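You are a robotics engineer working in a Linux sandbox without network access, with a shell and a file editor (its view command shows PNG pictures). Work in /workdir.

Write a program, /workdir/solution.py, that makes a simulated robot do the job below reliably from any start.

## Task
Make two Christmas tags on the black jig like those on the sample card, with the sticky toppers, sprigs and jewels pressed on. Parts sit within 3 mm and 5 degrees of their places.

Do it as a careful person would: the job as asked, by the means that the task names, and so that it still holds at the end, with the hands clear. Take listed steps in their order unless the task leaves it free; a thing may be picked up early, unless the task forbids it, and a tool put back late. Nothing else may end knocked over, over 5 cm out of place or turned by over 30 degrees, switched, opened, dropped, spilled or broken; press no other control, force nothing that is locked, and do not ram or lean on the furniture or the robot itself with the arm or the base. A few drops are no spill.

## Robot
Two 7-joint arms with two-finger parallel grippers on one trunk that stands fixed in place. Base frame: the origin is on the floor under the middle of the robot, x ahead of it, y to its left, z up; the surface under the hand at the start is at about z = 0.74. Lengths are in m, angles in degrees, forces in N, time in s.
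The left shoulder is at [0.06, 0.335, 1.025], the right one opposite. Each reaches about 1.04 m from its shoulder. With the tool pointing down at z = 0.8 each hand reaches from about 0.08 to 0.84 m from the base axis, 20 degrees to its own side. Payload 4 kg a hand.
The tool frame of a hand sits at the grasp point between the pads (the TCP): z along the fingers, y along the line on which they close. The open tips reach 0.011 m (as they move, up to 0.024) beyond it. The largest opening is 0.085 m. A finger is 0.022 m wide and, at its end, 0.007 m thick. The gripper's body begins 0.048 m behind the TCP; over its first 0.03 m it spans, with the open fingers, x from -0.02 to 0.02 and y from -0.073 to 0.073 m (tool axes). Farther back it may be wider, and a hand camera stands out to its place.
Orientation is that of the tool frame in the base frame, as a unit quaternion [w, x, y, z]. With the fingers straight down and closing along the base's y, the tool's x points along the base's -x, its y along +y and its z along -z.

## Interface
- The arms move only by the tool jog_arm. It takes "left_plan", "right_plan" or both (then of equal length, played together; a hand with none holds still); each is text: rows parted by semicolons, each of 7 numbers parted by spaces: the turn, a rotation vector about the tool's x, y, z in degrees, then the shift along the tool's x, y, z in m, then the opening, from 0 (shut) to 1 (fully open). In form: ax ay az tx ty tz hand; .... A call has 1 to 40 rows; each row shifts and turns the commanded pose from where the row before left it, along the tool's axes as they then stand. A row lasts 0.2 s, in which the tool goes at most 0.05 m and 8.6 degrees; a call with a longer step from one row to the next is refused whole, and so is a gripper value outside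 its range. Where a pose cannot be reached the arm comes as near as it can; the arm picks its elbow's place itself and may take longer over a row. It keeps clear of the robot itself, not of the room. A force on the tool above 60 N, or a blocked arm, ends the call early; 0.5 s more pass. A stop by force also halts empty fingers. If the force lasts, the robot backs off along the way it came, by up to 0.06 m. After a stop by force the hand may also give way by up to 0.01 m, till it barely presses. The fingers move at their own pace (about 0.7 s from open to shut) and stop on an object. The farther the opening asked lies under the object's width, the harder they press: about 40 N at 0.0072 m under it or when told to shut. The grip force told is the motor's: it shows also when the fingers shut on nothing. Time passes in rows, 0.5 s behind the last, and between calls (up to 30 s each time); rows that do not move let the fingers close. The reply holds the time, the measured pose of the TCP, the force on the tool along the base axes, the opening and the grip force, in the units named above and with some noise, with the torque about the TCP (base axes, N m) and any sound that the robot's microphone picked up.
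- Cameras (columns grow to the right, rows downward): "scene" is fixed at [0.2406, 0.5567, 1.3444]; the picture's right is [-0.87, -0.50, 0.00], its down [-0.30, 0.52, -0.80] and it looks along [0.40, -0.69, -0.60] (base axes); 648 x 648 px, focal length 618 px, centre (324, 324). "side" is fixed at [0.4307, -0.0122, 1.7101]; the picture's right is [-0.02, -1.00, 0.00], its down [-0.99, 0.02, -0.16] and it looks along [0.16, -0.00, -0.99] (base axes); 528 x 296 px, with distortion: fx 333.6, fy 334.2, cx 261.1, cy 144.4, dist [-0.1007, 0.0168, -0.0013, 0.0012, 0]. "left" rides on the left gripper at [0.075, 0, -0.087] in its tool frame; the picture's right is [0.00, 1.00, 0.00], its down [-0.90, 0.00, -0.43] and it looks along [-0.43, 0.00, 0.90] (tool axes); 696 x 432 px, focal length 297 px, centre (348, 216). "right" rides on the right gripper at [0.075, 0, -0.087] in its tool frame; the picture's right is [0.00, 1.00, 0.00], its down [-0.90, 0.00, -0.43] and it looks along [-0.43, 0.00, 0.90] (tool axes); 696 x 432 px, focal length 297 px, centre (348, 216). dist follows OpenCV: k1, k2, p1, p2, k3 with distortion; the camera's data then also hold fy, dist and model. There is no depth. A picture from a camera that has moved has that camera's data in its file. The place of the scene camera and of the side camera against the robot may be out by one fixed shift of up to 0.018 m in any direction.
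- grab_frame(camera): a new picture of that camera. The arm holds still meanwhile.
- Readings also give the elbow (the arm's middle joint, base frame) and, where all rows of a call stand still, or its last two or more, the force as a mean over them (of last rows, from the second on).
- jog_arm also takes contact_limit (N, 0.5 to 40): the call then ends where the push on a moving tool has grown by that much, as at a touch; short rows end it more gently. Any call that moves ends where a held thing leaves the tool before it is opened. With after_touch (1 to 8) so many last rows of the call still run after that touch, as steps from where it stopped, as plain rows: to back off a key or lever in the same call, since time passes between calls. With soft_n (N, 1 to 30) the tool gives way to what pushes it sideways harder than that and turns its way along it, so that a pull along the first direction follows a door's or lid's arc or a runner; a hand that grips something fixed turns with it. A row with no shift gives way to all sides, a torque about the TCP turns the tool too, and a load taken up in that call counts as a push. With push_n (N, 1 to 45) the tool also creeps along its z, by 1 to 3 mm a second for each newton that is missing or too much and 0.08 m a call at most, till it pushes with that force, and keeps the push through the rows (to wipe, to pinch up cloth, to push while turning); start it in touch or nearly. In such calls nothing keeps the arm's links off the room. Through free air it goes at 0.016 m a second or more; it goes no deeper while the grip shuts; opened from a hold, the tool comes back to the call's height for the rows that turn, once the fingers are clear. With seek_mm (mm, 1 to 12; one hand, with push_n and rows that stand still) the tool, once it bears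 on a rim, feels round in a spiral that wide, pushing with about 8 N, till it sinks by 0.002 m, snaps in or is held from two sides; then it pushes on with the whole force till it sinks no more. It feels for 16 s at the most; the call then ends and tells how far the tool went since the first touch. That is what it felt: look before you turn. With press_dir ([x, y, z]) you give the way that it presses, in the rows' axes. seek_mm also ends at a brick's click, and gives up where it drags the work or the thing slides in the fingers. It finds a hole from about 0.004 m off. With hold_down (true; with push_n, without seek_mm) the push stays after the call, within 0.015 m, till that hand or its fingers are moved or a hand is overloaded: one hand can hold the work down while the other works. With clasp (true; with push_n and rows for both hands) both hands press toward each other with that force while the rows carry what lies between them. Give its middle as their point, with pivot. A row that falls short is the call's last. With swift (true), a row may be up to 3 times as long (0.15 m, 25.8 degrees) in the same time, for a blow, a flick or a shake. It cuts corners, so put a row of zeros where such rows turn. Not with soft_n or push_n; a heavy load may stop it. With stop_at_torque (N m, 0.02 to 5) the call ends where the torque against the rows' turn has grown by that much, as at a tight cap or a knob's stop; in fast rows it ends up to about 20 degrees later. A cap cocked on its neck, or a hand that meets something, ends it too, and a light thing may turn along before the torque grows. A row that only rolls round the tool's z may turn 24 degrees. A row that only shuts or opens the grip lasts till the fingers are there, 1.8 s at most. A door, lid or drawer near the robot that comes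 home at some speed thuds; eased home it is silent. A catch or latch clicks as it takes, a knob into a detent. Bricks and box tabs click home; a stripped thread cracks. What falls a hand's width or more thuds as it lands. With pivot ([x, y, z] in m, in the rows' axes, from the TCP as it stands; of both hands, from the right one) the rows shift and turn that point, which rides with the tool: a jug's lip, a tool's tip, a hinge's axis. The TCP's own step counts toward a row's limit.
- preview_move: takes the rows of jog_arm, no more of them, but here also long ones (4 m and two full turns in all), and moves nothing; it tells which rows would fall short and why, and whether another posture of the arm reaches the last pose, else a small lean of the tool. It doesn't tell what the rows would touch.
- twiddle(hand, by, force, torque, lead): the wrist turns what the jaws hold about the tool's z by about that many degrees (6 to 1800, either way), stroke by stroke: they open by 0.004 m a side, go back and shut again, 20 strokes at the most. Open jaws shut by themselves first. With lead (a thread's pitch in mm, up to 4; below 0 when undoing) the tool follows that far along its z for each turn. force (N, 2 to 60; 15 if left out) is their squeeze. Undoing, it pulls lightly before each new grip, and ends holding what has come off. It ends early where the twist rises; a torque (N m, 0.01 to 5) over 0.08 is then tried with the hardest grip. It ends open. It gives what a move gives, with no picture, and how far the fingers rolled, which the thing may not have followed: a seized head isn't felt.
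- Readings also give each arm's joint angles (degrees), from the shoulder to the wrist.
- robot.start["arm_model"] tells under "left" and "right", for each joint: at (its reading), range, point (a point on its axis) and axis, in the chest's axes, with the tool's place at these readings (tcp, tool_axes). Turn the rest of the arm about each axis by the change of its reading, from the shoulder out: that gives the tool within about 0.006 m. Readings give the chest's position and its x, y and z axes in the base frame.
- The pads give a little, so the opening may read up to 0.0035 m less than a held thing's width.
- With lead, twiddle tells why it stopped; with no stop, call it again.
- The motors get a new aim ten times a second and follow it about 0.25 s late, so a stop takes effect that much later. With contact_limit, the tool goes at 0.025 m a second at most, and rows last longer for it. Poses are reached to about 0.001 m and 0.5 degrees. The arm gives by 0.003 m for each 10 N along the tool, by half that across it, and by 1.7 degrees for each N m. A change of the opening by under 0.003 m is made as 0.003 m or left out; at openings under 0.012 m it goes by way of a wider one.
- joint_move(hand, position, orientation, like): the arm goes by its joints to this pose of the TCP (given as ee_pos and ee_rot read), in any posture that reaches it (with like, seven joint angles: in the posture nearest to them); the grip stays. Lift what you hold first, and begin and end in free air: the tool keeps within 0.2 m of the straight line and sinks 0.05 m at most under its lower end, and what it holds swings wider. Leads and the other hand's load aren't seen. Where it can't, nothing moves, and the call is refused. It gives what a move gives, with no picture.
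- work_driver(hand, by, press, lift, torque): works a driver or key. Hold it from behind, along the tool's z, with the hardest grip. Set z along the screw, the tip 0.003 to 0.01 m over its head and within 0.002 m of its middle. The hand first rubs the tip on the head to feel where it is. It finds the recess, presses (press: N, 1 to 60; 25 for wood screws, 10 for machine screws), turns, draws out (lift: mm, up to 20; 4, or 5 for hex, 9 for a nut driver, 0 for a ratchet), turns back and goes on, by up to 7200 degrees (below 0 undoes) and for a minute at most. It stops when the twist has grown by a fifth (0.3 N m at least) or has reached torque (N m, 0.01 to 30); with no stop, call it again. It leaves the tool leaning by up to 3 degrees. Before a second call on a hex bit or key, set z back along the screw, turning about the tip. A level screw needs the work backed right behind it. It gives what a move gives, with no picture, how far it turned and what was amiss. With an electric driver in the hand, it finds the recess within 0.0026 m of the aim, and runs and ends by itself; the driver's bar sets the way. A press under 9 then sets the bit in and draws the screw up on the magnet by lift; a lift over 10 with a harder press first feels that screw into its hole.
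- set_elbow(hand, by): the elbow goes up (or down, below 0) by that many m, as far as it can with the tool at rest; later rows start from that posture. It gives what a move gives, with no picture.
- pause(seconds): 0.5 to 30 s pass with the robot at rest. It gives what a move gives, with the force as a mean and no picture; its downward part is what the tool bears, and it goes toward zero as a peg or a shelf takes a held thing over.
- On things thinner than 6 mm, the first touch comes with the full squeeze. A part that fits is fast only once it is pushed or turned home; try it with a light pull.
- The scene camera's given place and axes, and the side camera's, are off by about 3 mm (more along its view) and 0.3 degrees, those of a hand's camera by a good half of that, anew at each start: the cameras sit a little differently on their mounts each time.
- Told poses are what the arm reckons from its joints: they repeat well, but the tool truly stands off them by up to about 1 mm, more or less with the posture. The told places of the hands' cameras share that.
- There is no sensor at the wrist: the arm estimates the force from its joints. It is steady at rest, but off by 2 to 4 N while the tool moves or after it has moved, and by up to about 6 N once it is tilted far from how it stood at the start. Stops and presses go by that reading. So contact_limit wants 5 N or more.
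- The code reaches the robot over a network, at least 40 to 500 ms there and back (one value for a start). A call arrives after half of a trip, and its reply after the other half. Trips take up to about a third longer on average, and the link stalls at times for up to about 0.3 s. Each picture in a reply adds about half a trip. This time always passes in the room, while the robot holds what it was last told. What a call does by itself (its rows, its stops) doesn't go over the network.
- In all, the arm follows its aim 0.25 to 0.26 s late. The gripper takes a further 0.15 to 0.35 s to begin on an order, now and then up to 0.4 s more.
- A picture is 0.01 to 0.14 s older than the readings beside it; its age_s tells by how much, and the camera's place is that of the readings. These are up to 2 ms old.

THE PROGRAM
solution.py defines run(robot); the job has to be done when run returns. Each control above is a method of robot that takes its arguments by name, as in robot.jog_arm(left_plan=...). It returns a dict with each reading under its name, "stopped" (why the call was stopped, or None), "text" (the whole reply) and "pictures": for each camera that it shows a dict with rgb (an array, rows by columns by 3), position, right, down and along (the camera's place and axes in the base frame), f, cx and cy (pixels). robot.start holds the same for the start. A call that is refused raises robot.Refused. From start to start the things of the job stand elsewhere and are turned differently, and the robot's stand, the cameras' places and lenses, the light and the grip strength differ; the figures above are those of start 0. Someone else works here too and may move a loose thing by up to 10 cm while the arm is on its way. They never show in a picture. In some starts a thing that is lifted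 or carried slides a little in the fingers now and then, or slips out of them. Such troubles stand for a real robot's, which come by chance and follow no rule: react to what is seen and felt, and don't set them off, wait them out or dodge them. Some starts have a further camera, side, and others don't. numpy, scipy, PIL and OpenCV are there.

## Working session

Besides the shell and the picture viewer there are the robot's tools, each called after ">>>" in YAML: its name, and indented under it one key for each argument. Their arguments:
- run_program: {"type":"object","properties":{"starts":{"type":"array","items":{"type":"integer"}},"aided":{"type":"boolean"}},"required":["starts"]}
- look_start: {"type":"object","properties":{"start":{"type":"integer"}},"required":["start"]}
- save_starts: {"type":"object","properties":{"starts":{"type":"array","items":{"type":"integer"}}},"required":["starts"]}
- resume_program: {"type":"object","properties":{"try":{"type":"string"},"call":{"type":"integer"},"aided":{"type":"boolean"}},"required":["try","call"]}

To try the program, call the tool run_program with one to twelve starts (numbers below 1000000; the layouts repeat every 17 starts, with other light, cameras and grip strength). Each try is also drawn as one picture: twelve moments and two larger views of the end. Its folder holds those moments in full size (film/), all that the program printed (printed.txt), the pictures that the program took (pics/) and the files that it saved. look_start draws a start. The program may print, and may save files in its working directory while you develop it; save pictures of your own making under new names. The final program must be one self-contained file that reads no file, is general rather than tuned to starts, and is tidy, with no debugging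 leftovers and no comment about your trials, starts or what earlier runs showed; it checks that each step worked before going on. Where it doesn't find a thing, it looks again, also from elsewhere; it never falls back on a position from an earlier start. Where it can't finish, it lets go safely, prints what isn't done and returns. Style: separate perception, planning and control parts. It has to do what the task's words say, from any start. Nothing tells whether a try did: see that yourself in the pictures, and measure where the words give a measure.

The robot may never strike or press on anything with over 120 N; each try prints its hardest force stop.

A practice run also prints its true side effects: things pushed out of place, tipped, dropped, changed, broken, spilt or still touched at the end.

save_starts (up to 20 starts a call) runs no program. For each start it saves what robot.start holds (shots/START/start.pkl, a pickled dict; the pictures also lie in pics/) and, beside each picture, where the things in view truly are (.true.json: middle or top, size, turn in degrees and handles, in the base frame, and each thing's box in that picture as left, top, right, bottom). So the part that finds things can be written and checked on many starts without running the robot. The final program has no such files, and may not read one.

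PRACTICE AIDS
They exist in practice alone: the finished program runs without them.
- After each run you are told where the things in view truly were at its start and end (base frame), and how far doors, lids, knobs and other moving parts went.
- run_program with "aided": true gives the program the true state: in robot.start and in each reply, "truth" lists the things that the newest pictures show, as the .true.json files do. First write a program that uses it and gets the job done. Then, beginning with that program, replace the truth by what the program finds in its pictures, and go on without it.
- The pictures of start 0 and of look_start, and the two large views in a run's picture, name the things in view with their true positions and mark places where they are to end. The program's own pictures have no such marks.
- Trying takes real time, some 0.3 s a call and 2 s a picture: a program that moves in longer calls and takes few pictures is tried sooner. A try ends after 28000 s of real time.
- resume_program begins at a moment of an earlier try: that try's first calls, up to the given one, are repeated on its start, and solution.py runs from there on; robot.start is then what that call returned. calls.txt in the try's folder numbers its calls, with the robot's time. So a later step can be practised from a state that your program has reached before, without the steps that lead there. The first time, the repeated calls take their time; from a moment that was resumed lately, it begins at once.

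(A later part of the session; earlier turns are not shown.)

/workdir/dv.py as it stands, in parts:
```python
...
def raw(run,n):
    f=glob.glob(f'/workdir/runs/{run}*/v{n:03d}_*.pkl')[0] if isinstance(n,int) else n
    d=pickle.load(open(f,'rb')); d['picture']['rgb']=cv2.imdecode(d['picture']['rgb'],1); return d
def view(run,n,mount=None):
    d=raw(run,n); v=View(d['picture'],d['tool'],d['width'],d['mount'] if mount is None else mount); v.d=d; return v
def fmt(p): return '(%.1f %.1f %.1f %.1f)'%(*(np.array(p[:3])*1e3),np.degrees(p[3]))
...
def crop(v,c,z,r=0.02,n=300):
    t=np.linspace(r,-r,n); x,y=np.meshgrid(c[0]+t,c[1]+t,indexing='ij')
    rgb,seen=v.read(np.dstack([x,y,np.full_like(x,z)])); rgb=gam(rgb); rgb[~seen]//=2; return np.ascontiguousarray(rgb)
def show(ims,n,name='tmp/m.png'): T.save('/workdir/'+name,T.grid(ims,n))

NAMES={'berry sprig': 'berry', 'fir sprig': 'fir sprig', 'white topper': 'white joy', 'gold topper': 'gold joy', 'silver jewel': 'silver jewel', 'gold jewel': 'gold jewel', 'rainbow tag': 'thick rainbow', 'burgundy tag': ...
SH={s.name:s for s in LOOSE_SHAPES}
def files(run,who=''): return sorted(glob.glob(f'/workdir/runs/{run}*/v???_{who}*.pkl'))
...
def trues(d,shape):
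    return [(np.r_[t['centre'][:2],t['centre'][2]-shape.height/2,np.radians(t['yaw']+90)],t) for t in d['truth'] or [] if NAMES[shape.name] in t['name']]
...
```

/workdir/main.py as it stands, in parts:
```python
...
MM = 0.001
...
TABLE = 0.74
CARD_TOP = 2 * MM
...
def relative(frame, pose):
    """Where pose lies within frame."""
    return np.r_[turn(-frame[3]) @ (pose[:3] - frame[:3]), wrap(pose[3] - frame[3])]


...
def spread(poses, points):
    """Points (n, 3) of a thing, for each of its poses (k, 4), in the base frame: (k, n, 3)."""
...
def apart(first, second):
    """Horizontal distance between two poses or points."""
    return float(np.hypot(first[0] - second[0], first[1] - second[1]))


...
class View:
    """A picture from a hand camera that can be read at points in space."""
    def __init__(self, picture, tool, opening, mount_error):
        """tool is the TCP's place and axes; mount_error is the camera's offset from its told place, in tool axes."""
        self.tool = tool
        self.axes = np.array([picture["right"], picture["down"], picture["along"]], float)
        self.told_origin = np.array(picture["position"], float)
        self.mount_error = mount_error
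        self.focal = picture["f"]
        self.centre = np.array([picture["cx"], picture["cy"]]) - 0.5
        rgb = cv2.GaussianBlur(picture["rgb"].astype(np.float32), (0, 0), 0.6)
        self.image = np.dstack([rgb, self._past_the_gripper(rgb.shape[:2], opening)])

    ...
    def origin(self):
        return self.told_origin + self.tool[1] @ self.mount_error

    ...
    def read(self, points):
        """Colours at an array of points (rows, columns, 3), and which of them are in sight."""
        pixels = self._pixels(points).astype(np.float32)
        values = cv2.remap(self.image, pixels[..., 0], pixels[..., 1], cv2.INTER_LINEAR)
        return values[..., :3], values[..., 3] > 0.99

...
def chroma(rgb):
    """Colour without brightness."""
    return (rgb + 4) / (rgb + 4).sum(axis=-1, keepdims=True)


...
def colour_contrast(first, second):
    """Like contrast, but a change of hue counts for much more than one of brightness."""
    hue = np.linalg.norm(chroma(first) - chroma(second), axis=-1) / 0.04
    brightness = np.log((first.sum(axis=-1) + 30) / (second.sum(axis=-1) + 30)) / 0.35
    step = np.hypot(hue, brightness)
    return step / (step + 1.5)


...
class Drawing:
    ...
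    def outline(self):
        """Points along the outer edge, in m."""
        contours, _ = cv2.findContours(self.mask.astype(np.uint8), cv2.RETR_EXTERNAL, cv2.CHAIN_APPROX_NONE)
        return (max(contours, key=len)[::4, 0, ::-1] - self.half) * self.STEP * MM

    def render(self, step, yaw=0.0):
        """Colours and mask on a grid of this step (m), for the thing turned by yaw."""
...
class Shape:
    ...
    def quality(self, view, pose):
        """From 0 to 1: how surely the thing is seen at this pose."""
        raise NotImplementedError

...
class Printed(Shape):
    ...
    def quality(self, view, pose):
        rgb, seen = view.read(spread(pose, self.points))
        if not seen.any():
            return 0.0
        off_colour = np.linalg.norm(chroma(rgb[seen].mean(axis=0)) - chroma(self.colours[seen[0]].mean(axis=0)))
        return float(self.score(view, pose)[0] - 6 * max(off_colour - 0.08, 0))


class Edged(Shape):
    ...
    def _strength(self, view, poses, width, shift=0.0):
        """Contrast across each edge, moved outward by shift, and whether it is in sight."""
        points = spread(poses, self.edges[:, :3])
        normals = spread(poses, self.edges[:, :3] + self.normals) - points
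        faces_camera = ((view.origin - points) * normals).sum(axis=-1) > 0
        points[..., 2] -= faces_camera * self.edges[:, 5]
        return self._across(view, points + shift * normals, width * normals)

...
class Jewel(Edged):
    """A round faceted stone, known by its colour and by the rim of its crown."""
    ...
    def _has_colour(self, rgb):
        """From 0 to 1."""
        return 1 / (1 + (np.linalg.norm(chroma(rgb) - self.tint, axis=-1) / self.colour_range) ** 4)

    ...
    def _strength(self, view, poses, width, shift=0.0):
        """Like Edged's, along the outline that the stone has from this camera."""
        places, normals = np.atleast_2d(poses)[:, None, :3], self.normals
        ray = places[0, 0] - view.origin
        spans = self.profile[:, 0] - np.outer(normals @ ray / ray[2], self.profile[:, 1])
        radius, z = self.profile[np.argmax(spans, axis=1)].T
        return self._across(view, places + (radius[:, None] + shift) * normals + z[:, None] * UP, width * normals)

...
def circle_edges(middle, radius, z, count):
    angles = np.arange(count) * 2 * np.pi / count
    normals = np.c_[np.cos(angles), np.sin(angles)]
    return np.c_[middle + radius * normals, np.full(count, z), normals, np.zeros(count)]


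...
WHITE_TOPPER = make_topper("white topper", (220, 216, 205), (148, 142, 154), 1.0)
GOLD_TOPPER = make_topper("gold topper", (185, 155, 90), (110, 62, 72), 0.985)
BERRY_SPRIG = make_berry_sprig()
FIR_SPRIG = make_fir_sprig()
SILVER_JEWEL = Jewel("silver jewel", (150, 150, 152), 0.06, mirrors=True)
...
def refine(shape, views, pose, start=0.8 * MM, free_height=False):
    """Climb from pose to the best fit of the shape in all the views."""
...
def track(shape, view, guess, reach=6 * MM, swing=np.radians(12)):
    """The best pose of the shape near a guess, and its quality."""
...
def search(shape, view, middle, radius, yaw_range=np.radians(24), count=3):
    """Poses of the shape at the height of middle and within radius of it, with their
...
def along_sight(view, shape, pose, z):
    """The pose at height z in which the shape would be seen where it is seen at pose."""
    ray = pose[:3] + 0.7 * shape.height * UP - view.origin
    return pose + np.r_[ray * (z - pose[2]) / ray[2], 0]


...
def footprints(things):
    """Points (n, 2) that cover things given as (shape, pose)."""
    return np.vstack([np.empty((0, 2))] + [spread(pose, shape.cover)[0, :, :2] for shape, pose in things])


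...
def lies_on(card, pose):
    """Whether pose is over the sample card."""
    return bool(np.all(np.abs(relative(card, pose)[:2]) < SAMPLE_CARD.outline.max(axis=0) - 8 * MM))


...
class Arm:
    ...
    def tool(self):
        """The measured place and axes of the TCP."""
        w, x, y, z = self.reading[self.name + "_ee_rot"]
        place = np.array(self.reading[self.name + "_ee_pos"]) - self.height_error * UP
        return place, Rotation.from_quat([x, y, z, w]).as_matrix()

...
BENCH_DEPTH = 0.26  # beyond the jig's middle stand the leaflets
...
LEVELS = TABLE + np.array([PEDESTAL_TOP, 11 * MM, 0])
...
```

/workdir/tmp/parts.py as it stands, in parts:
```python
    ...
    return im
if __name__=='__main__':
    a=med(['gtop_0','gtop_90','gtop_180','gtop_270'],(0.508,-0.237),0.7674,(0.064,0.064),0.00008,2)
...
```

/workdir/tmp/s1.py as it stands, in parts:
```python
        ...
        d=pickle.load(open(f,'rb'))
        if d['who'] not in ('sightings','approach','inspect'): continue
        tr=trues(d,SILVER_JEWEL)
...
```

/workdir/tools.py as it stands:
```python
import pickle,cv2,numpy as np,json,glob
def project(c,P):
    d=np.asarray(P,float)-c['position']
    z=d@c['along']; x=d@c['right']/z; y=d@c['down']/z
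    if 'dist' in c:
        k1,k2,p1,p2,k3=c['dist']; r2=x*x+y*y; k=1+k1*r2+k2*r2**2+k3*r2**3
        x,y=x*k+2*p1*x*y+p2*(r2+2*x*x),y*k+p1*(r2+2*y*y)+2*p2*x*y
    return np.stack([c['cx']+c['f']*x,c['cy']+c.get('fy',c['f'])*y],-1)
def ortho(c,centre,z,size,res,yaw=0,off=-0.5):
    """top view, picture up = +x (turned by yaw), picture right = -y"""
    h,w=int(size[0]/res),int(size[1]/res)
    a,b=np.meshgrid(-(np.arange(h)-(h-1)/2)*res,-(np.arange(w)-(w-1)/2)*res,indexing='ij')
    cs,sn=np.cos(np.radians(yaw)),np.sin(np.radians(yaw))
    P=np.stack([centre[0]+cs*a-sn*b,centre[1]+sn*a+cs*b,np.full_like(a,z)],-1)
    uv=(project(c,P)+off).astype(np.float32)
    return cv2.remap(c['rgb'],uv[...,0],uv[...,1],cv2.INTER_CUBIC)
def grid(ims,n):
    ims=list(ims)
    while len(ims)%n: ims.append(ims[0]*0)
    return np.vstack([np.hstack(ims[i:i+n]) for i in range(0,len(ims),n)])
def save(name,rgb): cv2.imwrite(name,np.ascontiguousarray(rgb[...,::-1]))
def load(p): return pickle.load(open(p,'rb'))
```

```bash
cd /workdir && grep -n "push_n" runs/009_start1/log.txt | cut -c1-130; sed -n 100,135p runs/009_start1/calls.txt | cut -c1-140; awk '$1>=108 && $1<=132' runs/009_start1/log.txt | cut -c1-120
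```

```text
90:118 219.4 right 10 {'push_n': 18.0} [0.6236, -0.0169, 0.786] F [-7.5, -4.8, 18.9] w 0.0 23.7 j [15.7, 64.5, -34.8, 56.0, 33.5, 
115:149 267.7 left 10 {'push_n': 18.0} [0.5831, 0.0754, 0.7869] F [-3.3, 0.2, 18.2] w 0.0 23.9 j [8.4, 57.3, -35.4, 74.4, 34.6, 58
136:176 309.5 left 10 {'push_n': 18.0} [0.656, 0.0716, 0.787] F [-4.7, 0.8, 18.1] w 0.0 23.5 j [11.3, 64.4, -32.0, 54.5, 30.8, 67.
154:200 348.5 left 10 {'push_n': 18.0} [0.6213, 0.0699, 0.7872] F [-4.7, 3.0, 17.8] w 0.0 23.7 j [10.0, 61.2, -34.3, 63.9, 33.3, 6
181:233 398.6 right 10 {'push_n': 18.0} [0.5837, -0.011, 0.7874] F [-6.3, -4.2, 17.6] w 0.0 24.3 j [16.1, 60.3, -34.3, 66.1, 33.6,
202:260 440.9 right 10 {'push_n': 18.0} [0.5965, -0.0338, 0.7874] F [-5.8, -4.8, 17.7] w 0.0 23.9 j [14.8, 59.5, -31.7, 66.5, 31.3
223:287 482.9 right 10 {'push_n': 18.0} [0.6586, -0.002, 0.7866] F [-4.5, -2.2, 18.3] w 0.0 24.2 j [20.3, 68.3, -27.6, 42.8, 26.6,
284:377 672.8 left 10 {'push_n': 18.0} [0.592, 0.0508, 0.7885] F [-4.6, 2.4, 17.8] w 0.0 23.4 j [11.4, 59.4, -35.8, 68.9, 34.9, 62
100 185.6 s grab_frame
101 190.8 s preview_move
102 194.2 s jog_arm
103 194.2 s grab_frame
104 195.9 s jog_arm
105 195.9 s grab_frame
106 197.3 s jog_arm
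107 198.9 s jog_arm
108 200.1 s jog_arm
109 203.1 s jog_arm
110 203.1 s grab_frame
111 204.5 s jog_arm
112 205.6 s jog_arm
113 205.7 s grab_frame
114 208.5 s jog_arm
115 210.0 s jog_arm
116 211.3 s jog_arm
117 212.8 s jog_arm
118 212.8 s grab_frame
119 215.0 s jog_arm
120 216.9 s jog_arm
121 219.4 s jog_arm
122 220.8 s jog_arm
123 221.9 s jog_arm
124 225.9 s jog_arm
125 229.0 s jog_arm
126 229.1 s grab_frame
127 234.2 s preview_move
128 235.8 s jog_arm
129 235.9 s grab_frame
130 237.5 s jog_arm
131 237.6 s grab_frame
132 238.9 s jog_arm
133 239.9 s jog_arm
134 241.6 s jog_arm
135 242.8 s jog_arm
108 204.5 right 2 {} [0.6311, -0.0216, 0.7891] F [0.2, -0.9, -0.4] w 0.0408 20.4 j [15.5, 64.6, -34.7, 54.7, 33.8, 68.8,
109 205.6 right 3 {'contact_limit': 6.0} [0.6313, -0.0213, 0.7841] F [-0.5, -0.6, 0.1] w 0.0408 19.9 j [15.5, 65.0, -34.
111 208.5 right 9 {'contact_limit': 6.0} [0.6316, -0.0212, 0.7807] F [0.6, -0.9, 0.6] w 0.0408 19.8 j [15.6, 65.3, -34.5
112 210.0 right 1 {} [0.6316, -0.0212, 0.7807] F [0.8, -1.0, 0.1] w 0.0444 0.0 j [15.6, 65.3, -34.5, 54.9, 34.0, 68.0, 1
113 211.3 right 4 {} [0.6315, -0.0217, 0.8247] F [-0.8, -0.1, 0.4] w 0.0444 0.1 j [15.3, 62.2, -35.6, 53.1, 32.5, 72.4, 
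114 212.8 right 2 {} [0.6527, -0.017, 0.8241] F [-0.2, -0.5, 0.3] w 0.0852 0.1 j [16.8, 65.8, -35.6, 44.3, 32.7, 77.1, 1
116 215.0 right 4 {} [0.6234, -0.0169, 0.7926] F [-0.6, -1.7, 0.6] w 0.0 27.1 j [15.6, 64.0, -35.0, 55.9, 33.4, 68.6, 13
117 216.9 right 6 {'contact_limit': 6.0} [0.6235, -0.017, 0.7862] F [-1.4, -0.6, 1.7] w 0.0 24.2 j [15.7, 64.4, -34.8, 5
118 219.4 right 10 {'push_n': 18.0} [0.6236, -0.0169, 0.786] F [-7.5, -4.8, 18.9] w 0.0 23.7 j [15.7, 64.5, -34.8, 56.0,
119 220.8 right 4 {} [0.6232, -0.0167, 0.7992] F [-1.2, -0.6, -0.1] w 0.0 27.5 j [16.0, 63.4, -34.8, 55.5, 33.3, 69.4, 1
120 221.9 right 3 {} [0.6235, -0.0166, 0.8254] F [-0.9, -0.5, -0.1] w 0.0 27.1 j [15.8, 61.8, -35.6, 54.0, 32.3, 72.3, 1
121 225.9 right 17 {} [0.4219, -0.3803, 0.9995] F [-0.5, 0.0, 0.5] w 0.0 28.0 j [-38.3, 14.3, -37.1, 102.3, 9.0, 66.7, 1
122 229.0 left 12 {} [0.6631, 0.2158, 0.8904] F [0.6, 0.0, -0.1] w 0.0847 0.1 j [3.2, 50.0, -17.1, 60.0, 14.0, 71.7, 71.
124 235.8 left 5 {} [0.613, 0.1679, 0.8272] F [0.2, 0.0, 0.5] w 0.0847 0.0 j [7.8, 49.3, -16.4, 74.5, 14.8, 58.3, 63.2] 
126 237.5 left 4 {} [0.668, 0.1679, 0.8074] F [0.5, -0.7, 0.6] w 0.0223 0.0 j [8.2, 57.3, -15.9, 60.5, 15.1, 64.0, 66.2]
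128 238.9 left 2 {} [0.6681, 0.1679, 0.8077] F [0.4, -0.9, 0.6] w 0.0223 0.1 j [8.1, 57.3, -15.9, 60.6, 15.1, 63.9, 66.2
129 239.9 left 2 {} [0.6692, 0.1674, 0.8074] F [0.5, -0.7, 0.5] w 0.0223 0.1 j [8.2, 57.5, -15.8, 60.1, 15.0, 64.2, 65.8
130 241.6 left 6 {'contact_limit': 6.0} [0.6693, 0.1681, 0.7869] F [0.4, -0.5, 1.0] w 0.0223 0.0 j [8.2, 58.9, -15.5, 61
131 242.8 left 1 {} [0.669, 0.1683, 0.7873] F [0.4, -0.9, 0.4] w 0.0151 17.6 j [8.2, 58.9, -15.5, 61.0, 15.3, 61.9, 65.6
132 245.3 left 10 {} [0.5809, 0.0762, 0.7938] F [0.1, -0.8, 0.6] w 0.0151 17.1 j [18.0, 52.2, -15.4, 75.1, 15.3, 54.7, 5
```

```bash
cd /workdir && cat > tmp/s3.py <<'E'
from dv import *
rows=pickle.load(open('tmp/silver_rows.pkl','rb'))
import collections
seen=collections.Counter()
for run,f,p,dist,t in rows:
    if dist>0.26: continue
    key=(run,round(p[0],2),round(p[1],2))
    seen[key]+=1
    if seen[key]>6: continue
    v=view(run,f)
    pose=refine(SILVER_JEWEL,[v],p,1.2*MM)
    def ring(r,z):
        rgb,s=v.read(spread(pose,circle_edges((0,0),r*MM,z*MM,32)[:,:3])); return rgb[s]
    a=np.vstack([ring(2,6),ring(3.5,5.5),ring(4.5,5)]); b=ring(10,3)
    if len(a)==0: continue
    print(run[-6:],f.split('/v')[-1][:12],'%d'%(dist*1e3),'off %.1f q %.2f'%(apart(pose,p)*1e3,SILVER_JEWEL.quality(v,pose)),'in',(chroma(np.median(a,0))*1000-333).round(),int(np.median(a)),'sd %.2f'%(np.log(a.sum(1)).std()),'out',(chroma(np.median(b,0))*1000-333).round(),int(np.median(b)))
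E
./py tmp/s3.py
```

```text
start0 017_sighting 217 off 0.8 q 1.00 in [-1.  3. -1.] 118 sd 0.09 out [ 71.   9. -80.] 95
start0 018_approach 143 off 1.1 q 0.98 in [-4.  2.  2.] 160 sd 0.19 out [ 77.   8. -85.] 110
start0 020_inspect. 211 off 0.9 q 1.00 in [-3.  3.  1.] 143 sd 0.21 out [  92.    8. -100.] 98
start0 026_sighting 218 off 0.9 q 1.00 in [-3.  3.  1.] 127 sd 0.10 out [ 73.   8. -80.] 102
start0 027_approach 160 off 0.5 q 0.89 in [ 3.  3. -5.] 121 sd 0.17 out [ 85.   7. -91.] 91
start0 031_sighting 216 off 1.1 q 1.00 in [-0.  3. -2.] 114 sd 0.09 out [ 74.  10. -82.] 93
start0 062_sighting 226 off 0.2 q 0.64 in [-2.  3.  0.] 165 sd 0.28 out [ 64. -14. -49.] 88
start0 063_approach 150 off 0.7 q 0.70 in [ 5.  1. -5.] 99 sd 0.10 out [ 44.  -5. -38.] 63
start0 064_sighting 224 off 0.7 q 0.67 in [ 3.  3. -4.] 152 sd 0.29 out [ 56.  -6. -49.] 85
start0 065_approach 150 off 1.5 q 0.56 in [ 7.  0. -6.] 99 sd 0.22 out [ 31. -10. -20.] 49
start0 066_sighting 223 off 0.9 q 0.52 in [ 4.  1. -4.] 142 sd 0.31 out [ 61.  -4. -55.] 80
start0 067_approach 149 off 0.9 q 0.56 in [ 2.  2. -3.] 95 sd 0.19 out [ 53. -12. -41.] 48
start0 069_sighting 222 off 0.8 q 0.56 in [-1.  3. -2.] 127 sd 0.21 out [ 54. -10. -42.] 87
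start0 071_approach 203 off 0.2 q 0.55 in [ 2. -2.  1.] 137 sd 0.11 out [ 16.  -4. -11.] 92
start0 074_approach 228 off 0.9 q 0.64 in [15. -8. -7.] 131 sd 0.10 out [ 21.  -7. -13.] 109
start0 075_approach 228 off 0.4 q 0.52 in [13. -3. -8.] 124 sd 0.14 out [ 41. -16. -25.] 106
start0 083_approach 131 off 0.7 q 0.69 in [-4.  2.  3.] 116 sd 0.23 out [ 62. -24. -37.] 84
start0 093_sighting 220 off 0.8 q 0.55 in [-4.  3.  2.] 127 sd 0.23 out [ 50. -10. -39.] 84
start1 018_sighting 221 off 1.0 q 0.47 in [ 17.   2. -18.] 154 sd 0.27 out [ 100.    1. -100.] 117
start1 019_approach 191 off 0.1 q 0.97 in [ 18.  -1. -16.] 140 sd 0.12 out [ 104.    5. -108.] 123
start1 020_approach 142 off 0.3 q 0.61 in [ 17.   1. -16.] 166 sd 0.24 out [ 103.    4. -105.] 127
start1 022_inspect. 183 off 0.9 q 0.75 in [ 28.  -0. -27.] 128 sd 0.20 out [ 113.    2. -115.] 105
start1 029_sighting 221 off 1.3 q 0.41 in [ 20.   0. -19.] 147 sd 0.25 out [ 102.    0. -101.] 114
start1 030_approach 169 off 1.0 q 0.59 in [ 30.  -1. -28.] 92 sd 0.13 out [ 112.    3. -114.] 72
start1 093_inspect. 156 off 1.1 q 0.55 in [ 17.  -0. -16.] 129 sd 0.15 out [ 28. -30.   3.] 112
start2 028_approach 240 off 0.8 q 0.83 in [-2.  3.  0.] 136 sd 0.09 out [  95.    7. -102.] 109
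start2 039_sighting 219 off 0.6 q 1.00 in [-5.  5.  2.] 125 sd 0.30 out [ 65.  13. -77.] 106
start2 040_approach 191 off 0.6 q 1.00 in [-13.   5.   8.] 149 sd 0.14 out [ 70.  14. -83.] 132
start2 041_approach 142 off 0.6 q 0.89 in [-5.  5.  1.] 178 sd 0.25 out [ 67.  14. -80.] 121
start2 043_inspect. 186 off 0.5 q 1.00 in [-11.   6.   6.] 135 sd 0.17 out [ 80.  13. -92.] 114
start2 044_sighting 218 off 0.5 q 1.00 in [-6.  4.  3.] 134 sd 0.29 out [ 64.  11. -74.] 113
start2 070_sighting 228 off 1.0 q 0.75 in [-12.   4.   9.] 136 sd 0.31 out [ -9. -25.  35.] 93
start2 071_approach 245 off 1.4 q 0.80 in [-12.   3.  10.] 148 sd 0.14 out [-23. -15.  39.] 128
start2 072_approach 240 off 1.8 q 0.62 in [-11.  -0.  12.] 128 sd 0.19 out [-19. -22.  42.] 109
start2 074_approach 239 off 1.7 q 0.58 in [-15.   3.  12.] 123 sd 0.21 out [-12. -26.  38.] 109
start2 076_approach 243 off 1.9 q 0.77 in [-15.   1.  15.] 136 sd 0.16 out [-22. -21.  44.] 124
start2 077_approach 229 off 2.0 q 0.70 in [-6. -2.  9.] 134 sd 0.20 out [-30. -11.  42.] 111
start3 017_inspect. 255 off 0.3 q 1.00 in [-5. -3.  9.] 138 sd 0.19 out [ 89.   3. -91.] 101
start3 018_sighting 215 off 0.2 q 1.00 in [-13.  -2.  15.] 116 sd 0.32 out [ 62.   7. -68.] 77
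start3 019_approach 190 off 0.7 q 1.00 in [-15.  -2.  18.] 109 sd 0.16 out [ 76.   5. -80.] 92
start3 020_approach 141 off 0.2 q 0.98 in [-12.  -0.  14.] 142 sd 0.23 out [ 69.   6. -74.] 101
start3 022_inspect. 199 off 0.6 q 1.00 in [-8. -0.  9.] 111 sd 0.20 out [ 83.   9. -91.] 80
start3 028_inspect. 256 off 0.0 q 1.00 in [-4. -1.  6.] 133 sd 0.15 out [ 88.   5. -93.] 101
start3 167_sighting 229 off 0.6 q 0.53 in [-11.  -1.  13.] 120 sd 0.38 out [ -6. -33.  41.] 77
start3 168_approach 186 off 1.0 q 0.70 in [-16.  -0.  18.] 121 sd 0.16 out [-13. -23.  38.] 94
start3 170_approach 179 off 0.8 q 0.80 in [-17.   2.  17.] 113 sd 0.17 out [-18. -37.  56.] 89
start3 171_approach 153 off 1.2 q 0.97 in [-10.  -2.  13.] 76 sd 0.13 out [-12. -27.  40.] 50
start3 174_inspect. 156 off 0.8 q 0.69 in [-19.  -1.  21.] 111 sd 0.13 out [-13. -27.  41.] 97
start4 018_inspect. 246 off 0.8 q 1.00 in [ 8.  1. -8.] 130 sd 0.14 out [ 90.  10. -99.] 116
start4 019_sighting 215 off 0.5 q 0.56 in [10.  0. -9.] 165 sd 0.24 out [ 84.   6. -89.] 136
start4 020_approach 193 off 0.0 q 1.00 in [ 5.  1. -5.] 147 sd 0.13 out [ 91.   8. -97.] 133
start4 021_approach 143 off 0.5 q 0.69 in [ 2.  1. -2.] 197 sd 0.23 out [ 86.   7. -91.] 148
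start4 023_inspect. 188 off 0.6 q 0.92 in [ 8.  2. -9.] 157 sd 0.15 out [ 102.    5. -106.] 120
start4 029_inspect. 246 off 0.8 q 1.00 in [ 7.  2. -8.] 133 sd 0.14 out [  89.   14. -101.] 118
start4 380_sighting 229 off 0.7 q 0.53 in [ 2. -0. -1.] 171 sd 0.23 out [ 23. -41.  19.] 124
start4 381_approach 183 off 2.5 q 0.58 in [ 7. -1. -5.] 164 sd 0.30 out [ 28. -48.  22.] 124
start4 382_approach 177 off 0.8 q 0.66 in [ 5.  0. -4.] 171 sd 0.15 out [ 37. -59.  23.] 149
start4 383_approach 176 off 2.4 q 0.52 in [ 9. -0. -8.] 142 sd 0.19 out [ 11. -29.  19.] 114
start4 384_approach 181 off 1.6 q 0.52 in [ 6.  1. -7.] 152 sd 0.15 out [  9. -32.  24.] 130
start4 385_approach 155 off 1.2 q 0.50 in [ 5.  1. -5.] 118 sd 0.19 out [ 30. -43.  14.] 93
```

```bash
cd /workdir && cat > tmp/s4.py <<'E'
from dv import *
import re
# pad colour per run and side
out={}
for run in ['008_start0','009_start1','009_start2','009_start3','009_start4']:
    txt=open(f'runs/{run}/printed.txt').read()
    m=re.findall(r'calib (\w+) .* jig \(([-\d. ]+)\)',txt)
    jig=np.array(list(map(float,m[-1][1].split())))*[MM,MM,MM,np.pi/180]
    m=re.search(r'sample card \(([-\d. ]+)\)',txt); card=np.array(list(map(float,m[1].split())))*[MM,MM,MM,np.pi/180]
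    for f in files(run,'calibrate'):
        v=view(run,f)
        pts=np.array([(x,y+s*43,16) for x in range(-35,36,5) for y in range(-15,16,5) for s in (-1,1)])*MM
        rgb,seen=v.read(spread(jig,pts)); c=np.median(rgb[seen],0)
        pts=np.array([(x,y,0) for x in (-100,-90,-80) for y in range(-80,81,10)])*MM
        rgb,seen=v.read(spread(jig,pts)); t=np.median(rgb[seen],0) if seen.any() else c*0
        print(run,v.d['side'],c.round(),(chroma(c)*1000-333).round(),'table',t.round(),(chroma(t)*1000-333).round())
        out.setdefault((run,v.d['side']),[]).append(c)
    out[run]=(jig,card)
pickle.dump(out,open('tmp/pads.pkl','wb'))
E
./py tmp/s4.py
```

```text
008_start0 -1 [102. 107. 112.] [-15.   1.  15.] table [108. 118. 123.] [-23.   6.  18.]
008_start0 -1 [112. 118. 122.] [-14.   1.  14.] table [108. 118. 122.] [-23.   6.  18.]
008_start0 1 [ 96. 100. 103.] [-10.   1.  10.] table [106. 115. 117.] [-19.   8.  13.]
008_start0 1 [105. 109. 112.] [-12.   2.  10.] table [106. 115. 118.] [-19.   7.  13.]
009_start1 -1 [105. 101.  97.] [ 13.  -0. -12.] table [112. 112. 107.] [ 5.  5. -9.]
009_start1 -1 [120. 115. 111.] [ 14.  -1. -12.] table [118. 118. 113.] [ 5.  5. -9.]
009_start1 1 [107. 102.  97.] [ 15.   1. -15.] table [117. 116. 110.] [  8.   5. -12.]
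009_start1 1 [114. 109. 104.] [ 15.   1. -15.] table [115. 115. 108.] [  7.   6. -12.]
009_start2 -1 [100. 102. 103.] [-6.  2.  5.] table [103. 110. 110.] [-13.   7.   7.]
009_start2 -1 [121. 124. 124.] [-5.  3.  4.] table [123. 131. 131.] [-13.   8.   7.]
009_start2 1 [102. 110. 112.] [-17.   6.  12.] table [107. 120. 121.] [-25.  11.  15.]
009_start2 1 [102. 111. 113.] [-18.   6.  13.] table [106. 119. 121.] [-26.  11.  16.]
009_start3 -1 [ 96. 100. 107.] [-16.  -2.  19.] table [100. 108. 115.] [-24.   3.  22.]
009_start3 -1 [ 95.  99. 106.] [-15.  -2.  19.] table [ 94. 102. 109.] [-23.   2.  22.]
009_start3 1 [81. 87. 92.] [-21.   1.  21.] table [ 87.  97. 102.] [-28.   5.  24.]
009_start3 1 [84. 91. 97.] [-21.   1.  21.] table [ 90. 100. 106.] [-27.   4.  24.]
009_start4 -1 [105. 109. 109.] [-8.  4.  5.] table [114. 123. 122.] [-14.   9.   7.]
009_start4 -1 [111. 115. 115.] [-8.  5.  4.] table [111. 120. 119.] [-15.   9.   7.]
009_start4 1 [120. 120. 118.] [ 1.  3. -3.] table [123. 129. 126.] [-7.  7.  1.]
009_start4 1 [146. 146. 143.] [ 2.  3. -4.] table [151. 157. 153.] [-6.  7. -1.]
```

```bash
cd /workdir && cat > tmp/s5.py <<'E'
from dv import *
import time
pads=pickle.load(open('tmp/pads.pkl','rb'))
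def wb(run,f):
    d=raw(run,f); c=np.mean(pads[(run,d['side'])],0); g=chroma(np.array([122.,126,128]))/chroma(c)
    d['picture']['rgb']=d['picture']['rgb']*g.astype(np.float32)
    v=View(d['picture'],d['tool'],d['width'],d['mount']); v.d=d; v.f=f; v.run=run; return v
def pick(shape,whos=('sightings',),limit=40):
    out=[]
    for run in ['008_start0','009_start1','009_start2','009_start3','009_start4']:
        seen=set(); n=0
        for f in files(run):
            if f.split('_')[-1][:-4] not in whos: continue
            d=pickle.load(open(f,'rb'))
            key=(tuple((d['tool'][0]/0.02).round()),tuple((d['tool'][1][:2,0]*2).round()),tuple(tuple(np.round(np.array(t['centre'])/0.01)) for _,t in trues(d,shape)))
            if key in seen or n>=limit: continue
            seen.add(key); n+=1; out.append((run,f))
    return out
class J2(Jewel):
    within=0.75
    def edge(self, inner, outer):
        return colour_contrast(inner, outer) * self._has_colour(inner) * (1 - self.within * self._has_colour(outer))
    def likeness(self, rgb, seen, yaws):
        reach = self.RADIUS / self.map_step
        def shifted(image, offset):
            return cv2.warpAffine(image, np.c_[np.eye(2), -offset[::-1]], seen.shape[::-1])
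        ring = np.sort([self.edge(shifted(rgb, n * (reach - 4)), shifted(rgb, n * (reach + 4))) for n in self.edges[::4, 3:5]], axis=0)
        disc = self.drawing.render(self.map_step)[1].astype(np.float32)
        coloured = cv2.filter2D(self._has_colour(rgb) * seen, -1, disc / disc.sum())
        return 3 * ring[:10].mean(axis=0) * np.minimum(coloured / 0.6, 1), np.full(seen.shape, yaws[len(yaws) // 2])
def feats(sh,v,pose):
    width = 1.2 * np.linalg.norm(v.origin - pose[:3]) / v.focal
    s,seen=sh._strength(v,pose,width); bo=sh._strength(v,pose,width,3*width)[0]; bi=sh._strength(v,pose,width,-3*width)[0]
    crown = np.vstack([circle_edges((0, 0), r * MM, 5.5 * MM, 8 * r)[:, :3] for r in (1, 2, 3, 4)])
    rgb, cs = v.read(spread(pose, crown))
    ring=lambda r: v.read(spread(pose,circle_edges((0,0),r*MM,3*MM,64)[:,:3]))
    return dict(s=s[0],seen=seen[0],bo=bo[0],bi=bi[0],crown=rgb[0],cs=cs[0],r9=ring(9),r12=ring(12),dist=np.linalg.norm(v.origin-pose[:3]))
if __name__=='__main__':
    sh=J2('silver jewel',(150,150,150),0.04,True)
    res=[]; t0=time.time()
    for run,f in pick(sh,('sightings',),25)+pick(sh,('approach',),25):
        v=wb(run,f); jig,card=pads[run]
        tr=[p for p,_ in trues(v.d,sh)]
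        mid=np.r_[v.tool[0][:2],LEVELS[0],0]
        rad=0.17 if v.d['who']=='sightings' else 0.09
        found=search(sh,v,mid,rad,count=10)
        hit=False
        for pose,q in found:
            if lies_on(card,along_sight(v,sh,pose,TABLE+CARD_TOP)) or relative(jig,pose)[0]>BENCH_DEPTH: continue
            good=any(apart(along_sight(v,sh,pose,p[2]),p)<3.5*MM for p in tr); hit|=good
            res.append(dict(run=run,f=f,pose=pose,q=q,good=good,im=crop(v,pose,pose[2]+.004,.016,96),**feats(sh,v,pose)))
        for p in tr:
            if apart(p,mid)<rad-0.01 and v.read(p[None,None,:3])[1].all() and not hit: print('miss',run,f[-20:],fmt(p))
    print(len(res),sum(r['good'] for r in res),time.time()-t0)
    pickle.dump(res,open('tmp/s5.pkl','wb'))
E
./py tmp/s5.py
```

```text
miss 008_start0 0/v123_sightings.pkl (608.0 10.0 765.8 74.0)
1306 41 137.80419754981995
```

```bash
cd /workdir && cat > tmp/s6.py <<'E'
from dv import *
res=pickle.load(open('tmp/s5.pkl','rb'))
def Q(r):
    s,seen=r['s'],r['seen']
    if seen.mean()<0.45 or r['cs'].mean()<0.3: return 0,0,0,0
    sharp=((s>r['bo'])&(s>r['bi'])&(s>0.2))
    q=sharp[seen].mean()
    c=r['crown'][r['cs']]
    off=np.linalg.norm(chroma(c)-1/3,axis=1)
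    col=(1/(1+(off/0.02)**4)).mean()
    sd=np.log(c.sum(1)+30).std()
    b=c.mean()
    return q,col,sd,b
for r in res: r['Q']=Q(r)
good=sorted([r for r in res if r['good']],key=lambda r:r['Q'][0]); bad=sorted([r for r in res if not r['good']],key=lambda r:-r['Q'][0]*min(r['Q'][1]/0.5,1))
ims=[]
for r in good[:26]+bad[:78]:
    im=r['im'].copy(); q=r['Q']
    cv2.putText(im,'%.2f c%.2f'%q[:2],(1,10),0,0.38,(0,255,0) if r['good'] else (255,255,0),1); cv2.putText(im,'s%.2f %d %d'%(q[2],q[3],r['dist']*1e3),(1,92),0,0.36,(255,255,0),1); ims.append(im)
show(ims,13)
E
./py tmp/s6.py
```

```text
(no output)
```

View /workdir/tmp/m.png

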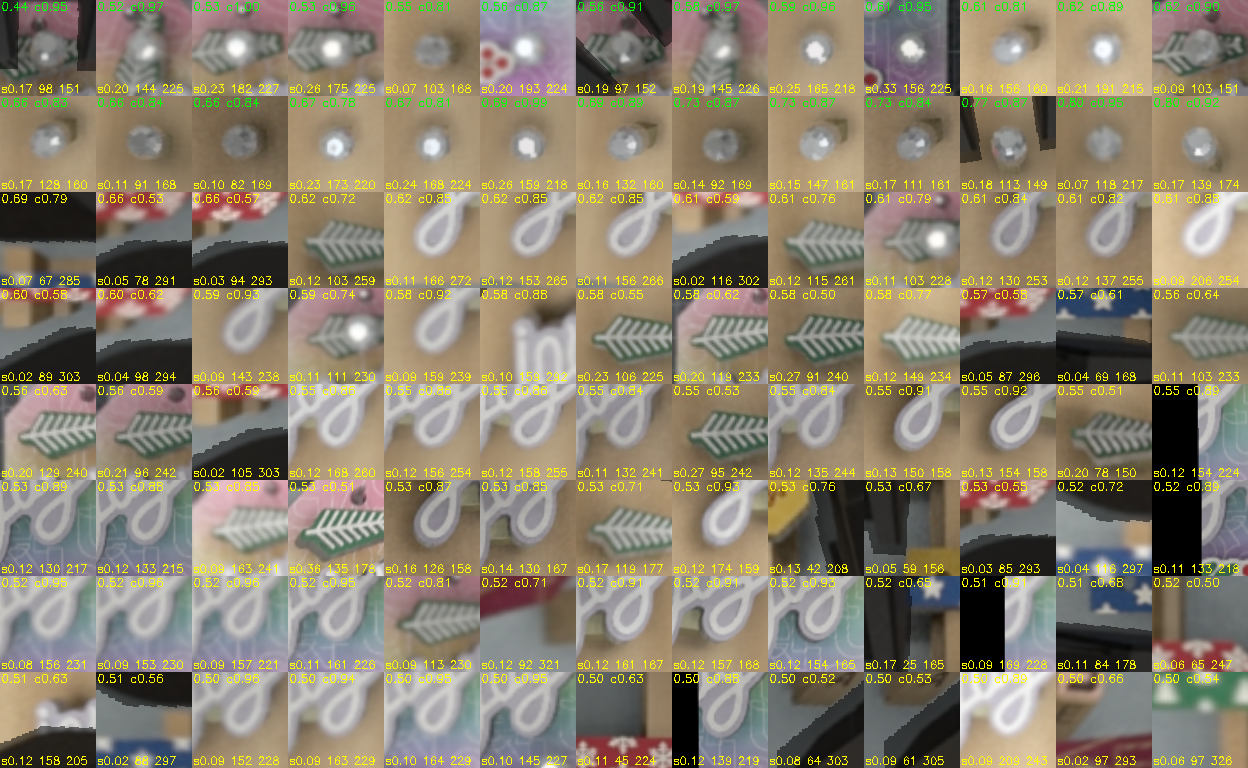

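```bash
cd /workdir && cat > tmp/s7.py <<'E'
import sys; sys.path.insert(0,'/workdir/tmp')
from s5 import *
res=pickle.load(open('tmp/s5.pkl','rb'))
sh=J2('silver jewel',(150,150,150),0.04,True)
class P(J2):
    def _across(s,view,points,steps): return view.read(points)
pr=P('x',(150,150,150),0.04,True)
last=None
for r in res:
    if r['f']!=last: v=wb(r['run'],r['f']); last=r['f']
    r['prof']={k:tuple(a[0] for a in pr._strength(v,r['pose'],0,k*MM)) for k in (-4,-3,-2.5,-2,-1.5,-1,0,1,1.5,2,2.5,3,4,5,6)}
pickle.dump(res,open('tmp/s7.pkl','wb'))
E
./py tmp/s7.py; cat > tmp/s8.py <<'E'
from dv import *
res=pickle.load(open('tmp/s7.pkl','rb'))
def hc(rgb,rng): return 1/(1+(np.linalg.norm(chroma(rgb)-1/3,axis=-1)/rng)**4)
def Q(r,a,b,c,thr,rng,ls,ratio):
    (i,si),(o,so),(oo,soo)=r['prof'][a],r['prof'][b],r['prof'][c]
    seen=si&so
    if seen.mean()<0.2 or r['cs'].mean()<0.2: return 0
    s=colour_contrast(i,o)*hc(i,rng); out=colour_contrast(o,oo)
    sharp=(s>thr)&(s>ratio*out)
    col=hc(r['crown'][r['cs']],rng).mean()
    return sharp[seen].mean()*min(seen.mean()/ls,1)*min(col/0.85,1)
good=[r for r in res if r['good'] and '008' not in r['run'] or r['good'] and r['pose'][1]>0.1]; bad=[r for r in res if not r['good']]
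print(len(good))
out=[]
for a,b,c in ((-2,1.5,4),(-2.5,1,3),(-2.5,2,5),(-3,1,3),(-1.5,1.5,4),(-2,1,3)):
  for thr in (0.2,0.3,0.4):
    for rng in (0.03,0.045):
      for ratio in (0,0.8,1):
        g=np.array([Q(r,a,b,c,thr,rng,0.8,ratio) for r in good]); n=np.sort([Q(r,a,b,c,thr,rng,0.8,ratio) for r in bad])[::-1]
        out.append(((g[:,None]<=n[None]).sum(),a,b,c,thr,rng,ratio,np.sort(g)[[0,1,2,4,8,16]].round(2),n[[0,1,2,5,10,30]].round(2)))
for o in sorted(out,key=lambda o:o[0])[:14]: print(*o)
E
./py tmp/s8.py
```

```text
34
88 -2.5 1 3 0.4 0.03 1 [0.59 0.64 0.66 0.72 0.98 1.  ] [0.83 0.8  0.78 0.72 0.69 0.61]
96 -2 1 3 0.4 0.03 1 [0.59 0.61 0.64 0.68 0.8  0.98] [0.8  0.77 0.73 0.7  0.67 0.58]
128 -3 1 3 0.4 0.03 1 [0.57 0.61 0.66 0.72 1.   1.  ] [0.86 0.84 0.83 0.78 0.73 0.61]
132 -2 1 3 0.4 0.045 1 [0.59 0.64 0.66 0.7  0.88 1.  ] [0.8  0.8  0.77 0.75 0.72 0.64]
140 -2.5 1 3 0.4 0.03 0.8 [0.59 0.64 0.66 0.72 0.99 1.  ] [0.83 0.8  0.8  0.75 0.72 0.64]
141 -2 1.5 4 0.4 0.03 1 [0.59 0.64 0.64 0.68 0.81 0.98] [0.83 0.77 0.75 0.73 0.69 0.62]
157 -2.5 1 3 0.4 0.045 1 [0.59 0.64 0.66 0.72 0.98 1.  ] [0.84 0.83 0.8  0.77 0.73 0.66]
170 -2 1 3 0.4 0.03 0.8 [0.59 0.61 0.64 0.68 0.8  0.98] [0.8  0.77 0.77 0.73 0.72 0.61]
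190 -3 1 3 0.4 0.03 0.8 [0.57 0.61 0.66 0.72 1.   1.  ] [0.86 0.86 0.84 0.83 0.76 0.64]
208 -2 1.5 4 0.4 0.045 1 [0.59 0.64 0.64 0.72 0.88 1.  ] [0.84 0.83 0.8  0.75 0.73 0.67]
213 -2.5 1 3 0.4 0.03 0 [0.59 0.64 0.66 0.72 0.99 1.  ] [0.83 0.81 0.8  0.77 0.75 0.69]
224 -2.5 2 5 0.4 0.03 1 [0.59 0.64 0.64 0.72 0.97 1.  ] [0.86 0.86 0.83 0.77 0.73 0.66]
224 -2 1 3 0.4 0.045 0.8 [0.59 0.64 0.66 0.7  0.88 1.  ] [0.84 0.83 0.8  0.77 0.75 0.67]
228 -2 1.5 4 0.4 0.03 0.8 [0.59 0.64 0.64 0.68 0.81 0.98] [0.83 0.78 0.78 0.77 0.73 0.66]
```

```bash
cd /workdir && cat > tmp/s9.py <<'E'
from dv import *
res=pickle.load(open('tmp/s7.pkl','rb'))
def hc(rgb,rng): return 1/(1+(np.linalg.norm(chroma(rgb)-1/3,axis=-1)/rng)**4)
def Q(r,a=-2.5,b=1,c=3,thr=0.3,rng=0.03,ls=0.9,ratio=1):
    (i,si),(o,so),(oo,soo)=r['prof'][a],r['prof'][b],r['prof'][c]
    seen=si&so
    if seen.mean()<0.2 or r['cs'].mean()<0.2: return 0
    s=colour_contrast(i,o)*hc(i,rng); out=colour_contrast(o,oo)
    sharp=(s>thr)&(s>ratio*out)
    col=hc(r['crown'][r['cs']],rng).mean()
    return sharp[seen].mean()*min(seen.mean()/ls,1)*min(col/0.85,1)
for r in res:
    r['Q']=Q(r)
    d=pickle.load(open(r['f'],'rb')); v=type('V',(),{'origin':np.array(d['picture']['position'])})
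    r['known']=any(np.linalg.norm(footprints([(sh,p)])-along_sight(v,SILVER_JEWEL,r['pose'],p[2])[:2],axis=1).min()<0.002 for sh in (WHITE_TOPPER,FIR_SPRIG,BERRY_SPRIG) for p,_ in trues(d,sh))
good=sorted([r for r in res if r['good']],key=lambda r:r['Q']); bad=sorted([r for r in res if not r['good'] and not r['known']],key=lambda r:-r['Q'])
ims=[]
for r in good[:26]+bad[:52]:
    im=r['im'].copy(); q=r['Q']
    cv2.putText(im,'%.2f'%q,(1,10),0,0.38,(0,255,0) if r['good'] else (255,255,0),1); cv2.putText(im,'%d'%(r['dist']*1e3),(1,92),0,0.36,(255,255,0),1); ims.append(im)
show(ims,13)
E
./py tmp/s9.py
```

```text
(no output)
```

View /workdir/tmp/m.png

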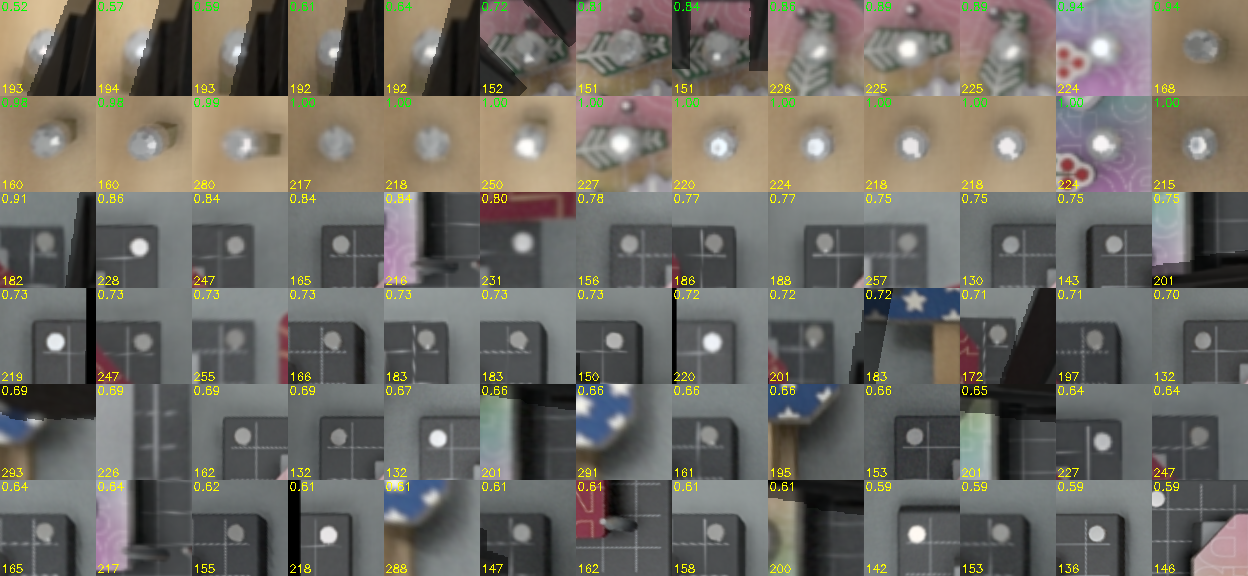

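```bash
cd /workdir && cat > tmp/s10.py <<'E'
import sys; sys.path.insert(0,'/workdir/tmp')
from s5 import *
rows=pickle.load(open('tmp/silver_rows.pkl','rb'))
def mk(within,rng):
    s=J2('silver jewel',(150,150,150),rng,True); s.within=within; return s
class J3(J2):
    def edge(self, inner, outer):
        # deeper inner sample is given by _across
        return super().edge(inner,outer)
variants=[mk(.5,.06),mk(.75,.04),mk(.5,.03),mk(.75,.03),mk(.9,.025)]
ims=[];E=[]
for run,f,p,dist,t in rows:
    if dist>0.2 or run.startswith('007') or run.startswith('008') and p[1]<0.1: continue
    v=wb(run,f); ontag=p[2]<0.76
    if v.read(spread(p,circle_edges((0,0),8*MM,3*MM,16)[:,:3]))[1].mean()<0.9: continue
    p=p.copy(); p[2]=0.758 if ontag else 0.762
    ps=[track(s,v,p)[0] for s in variants]
    away=(p[:2]-v.origin[:2]); away/=np.linalg.norm(away)
    e=[[(q[:2]-p[:2])@away*1e3,apart(q,p)*1e3] for q in ps]; E.append((ontag,e))
    if ontag or len(ims)%3==0 or 1:
        im=crop(v,p,p[2]+Jewel.WALL,0.012,156)
        for q,c in zip((ps[0],ps[3]),((255,0,0),(0,255,0))):
            cv2.circle(im,(int((78-(q[1]-p[1])/0.024*156)*16),int((78-(q[0]-p[0])/0.024*156)*16)),int(39*16),c,1,cv2.LINE_AA,4)
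        ims.append((ontag,im))
for k in (0,1):
    e=np.array([x for o,x in E if o==k]); print(k,len(e),'bias',e[...,0].mean(0).round(2),'rms',np.sqrt((e[...,1]**2).mean(0)).round(2),'max',e[...,1].max(0).round(1))
show([i for o,i in sorted(ims,key=lambda x:-x[0])][:32],8)
E
./py tmp/s10.py
```

```text
0 43 bias [ 0.09  0.05  0.01  0.   -0.03] rms [0.75 0.9  1.07 1.06 1.2 ] max [1.3 1.8 2.1 2.1 2.2]
1 14 bias [ 0.06 -0.04 -0.   -0.    0.  ] rms [1.27 0.99 0.94 0.95 0.96] max [2.3 1.5 1.5 1.5 1.5]Traceback (most recent call last):
  File "/workdir/tmp/s10.py", line 27, in <module>
    show([i for o,i in sorted(ims,key=lambda x:-x[0])][:32],8)
                       ~~~~~~^^^^^^^^^^^^^^^^^^^^^^^^
  File "/workdir/tmp/s10.py", line 27, in <lambda>
    show([i for o,i in sorted(ims,key=lambda x:-x[0])][:32],8)
                                               ^^^^^
TypeError: The numpy boolean negative, the `-` operator, is not supported, use the `~` operator or the logical_not function instead.
```

View /workdir/tmp/m.png

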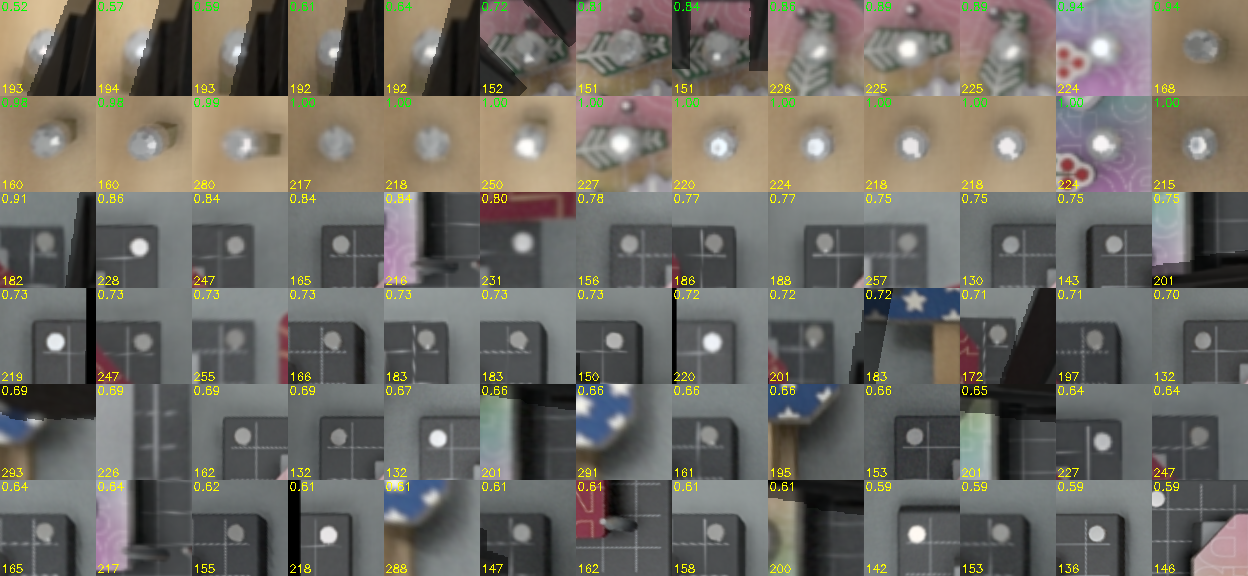

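```bash
cd /workdir && cp -r src tmp/src_v1 && cat > tmp/g1.py <<'E'
from dv import *
T=pickle.load(open('runs/009_start1/tasks.pkl','rb'))
for a,b in itertools.combinations([t for t in T if ' on ' in t[0]],2):
    if a[0].split(' on ')[1]!=b[0].split(' on ')[1]: continue
    fa=footprints([(SH[a[0].split(' on ')[0]],a[1])]); fb=footprints([(SH[b[0].split(' on ')[0]],b[1])])
    d=cKDTree(fa).query(fb)[0].min()
    if d<0.012: print(a[0],'|',b[0][:14],'%.1f'%(d*1e3))
# possible holds of each shape: width against hand yaw and place along the pad
for sh in (WHITE_TOPPER,BERRY_SPRIG,FIR_SPRIG):
    print(sh.name,sh.outline.min(0)*1e3,sh.outline.max(0)*1e3,sh.cover.mean(0)[:2]*1e3)
ims=[]
for sh in (WHITE_TOPPER,GOLD_TOPPER,BERRY_SPRIG,FIR_SPRIG):
    im=sh.drawing.rgb; pad=(577-len(im))//2; ims.append(np.pad(im,((pad,pad),(pad,pad),(0,0)))[::-1,::-1][::2,::2])
show(ims,4)
E
./py tmp/g1.py
```

```text
gold topper on the burgundy tag | gold jewel on  9.7
gold topper on the burgundy tag | gold jewel on  7.5
gold topper on the burgundy tag | gold jewel on  8.9
berry sprig on the rainbow tag | white topper o 4.1
berry sprig on the rainbow tag | silver jewel o 6.1
fir sprig on the rainbow tag | white topper o 5.6
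white topper on the rainbow tag | silver jewel o 9.2
white topper [-25.625 -24.125] [25.875 24.25 ] [2.10657895 0.73646617]
berry sprig [ -7.625 -17.75 ] [ 7.625 17.625] [ 0.00198413 -0.55753968]
fir sprig [ -7.875 -16.375] [ 7.875 16.375] [-0.01616379 -0.48868534]
```

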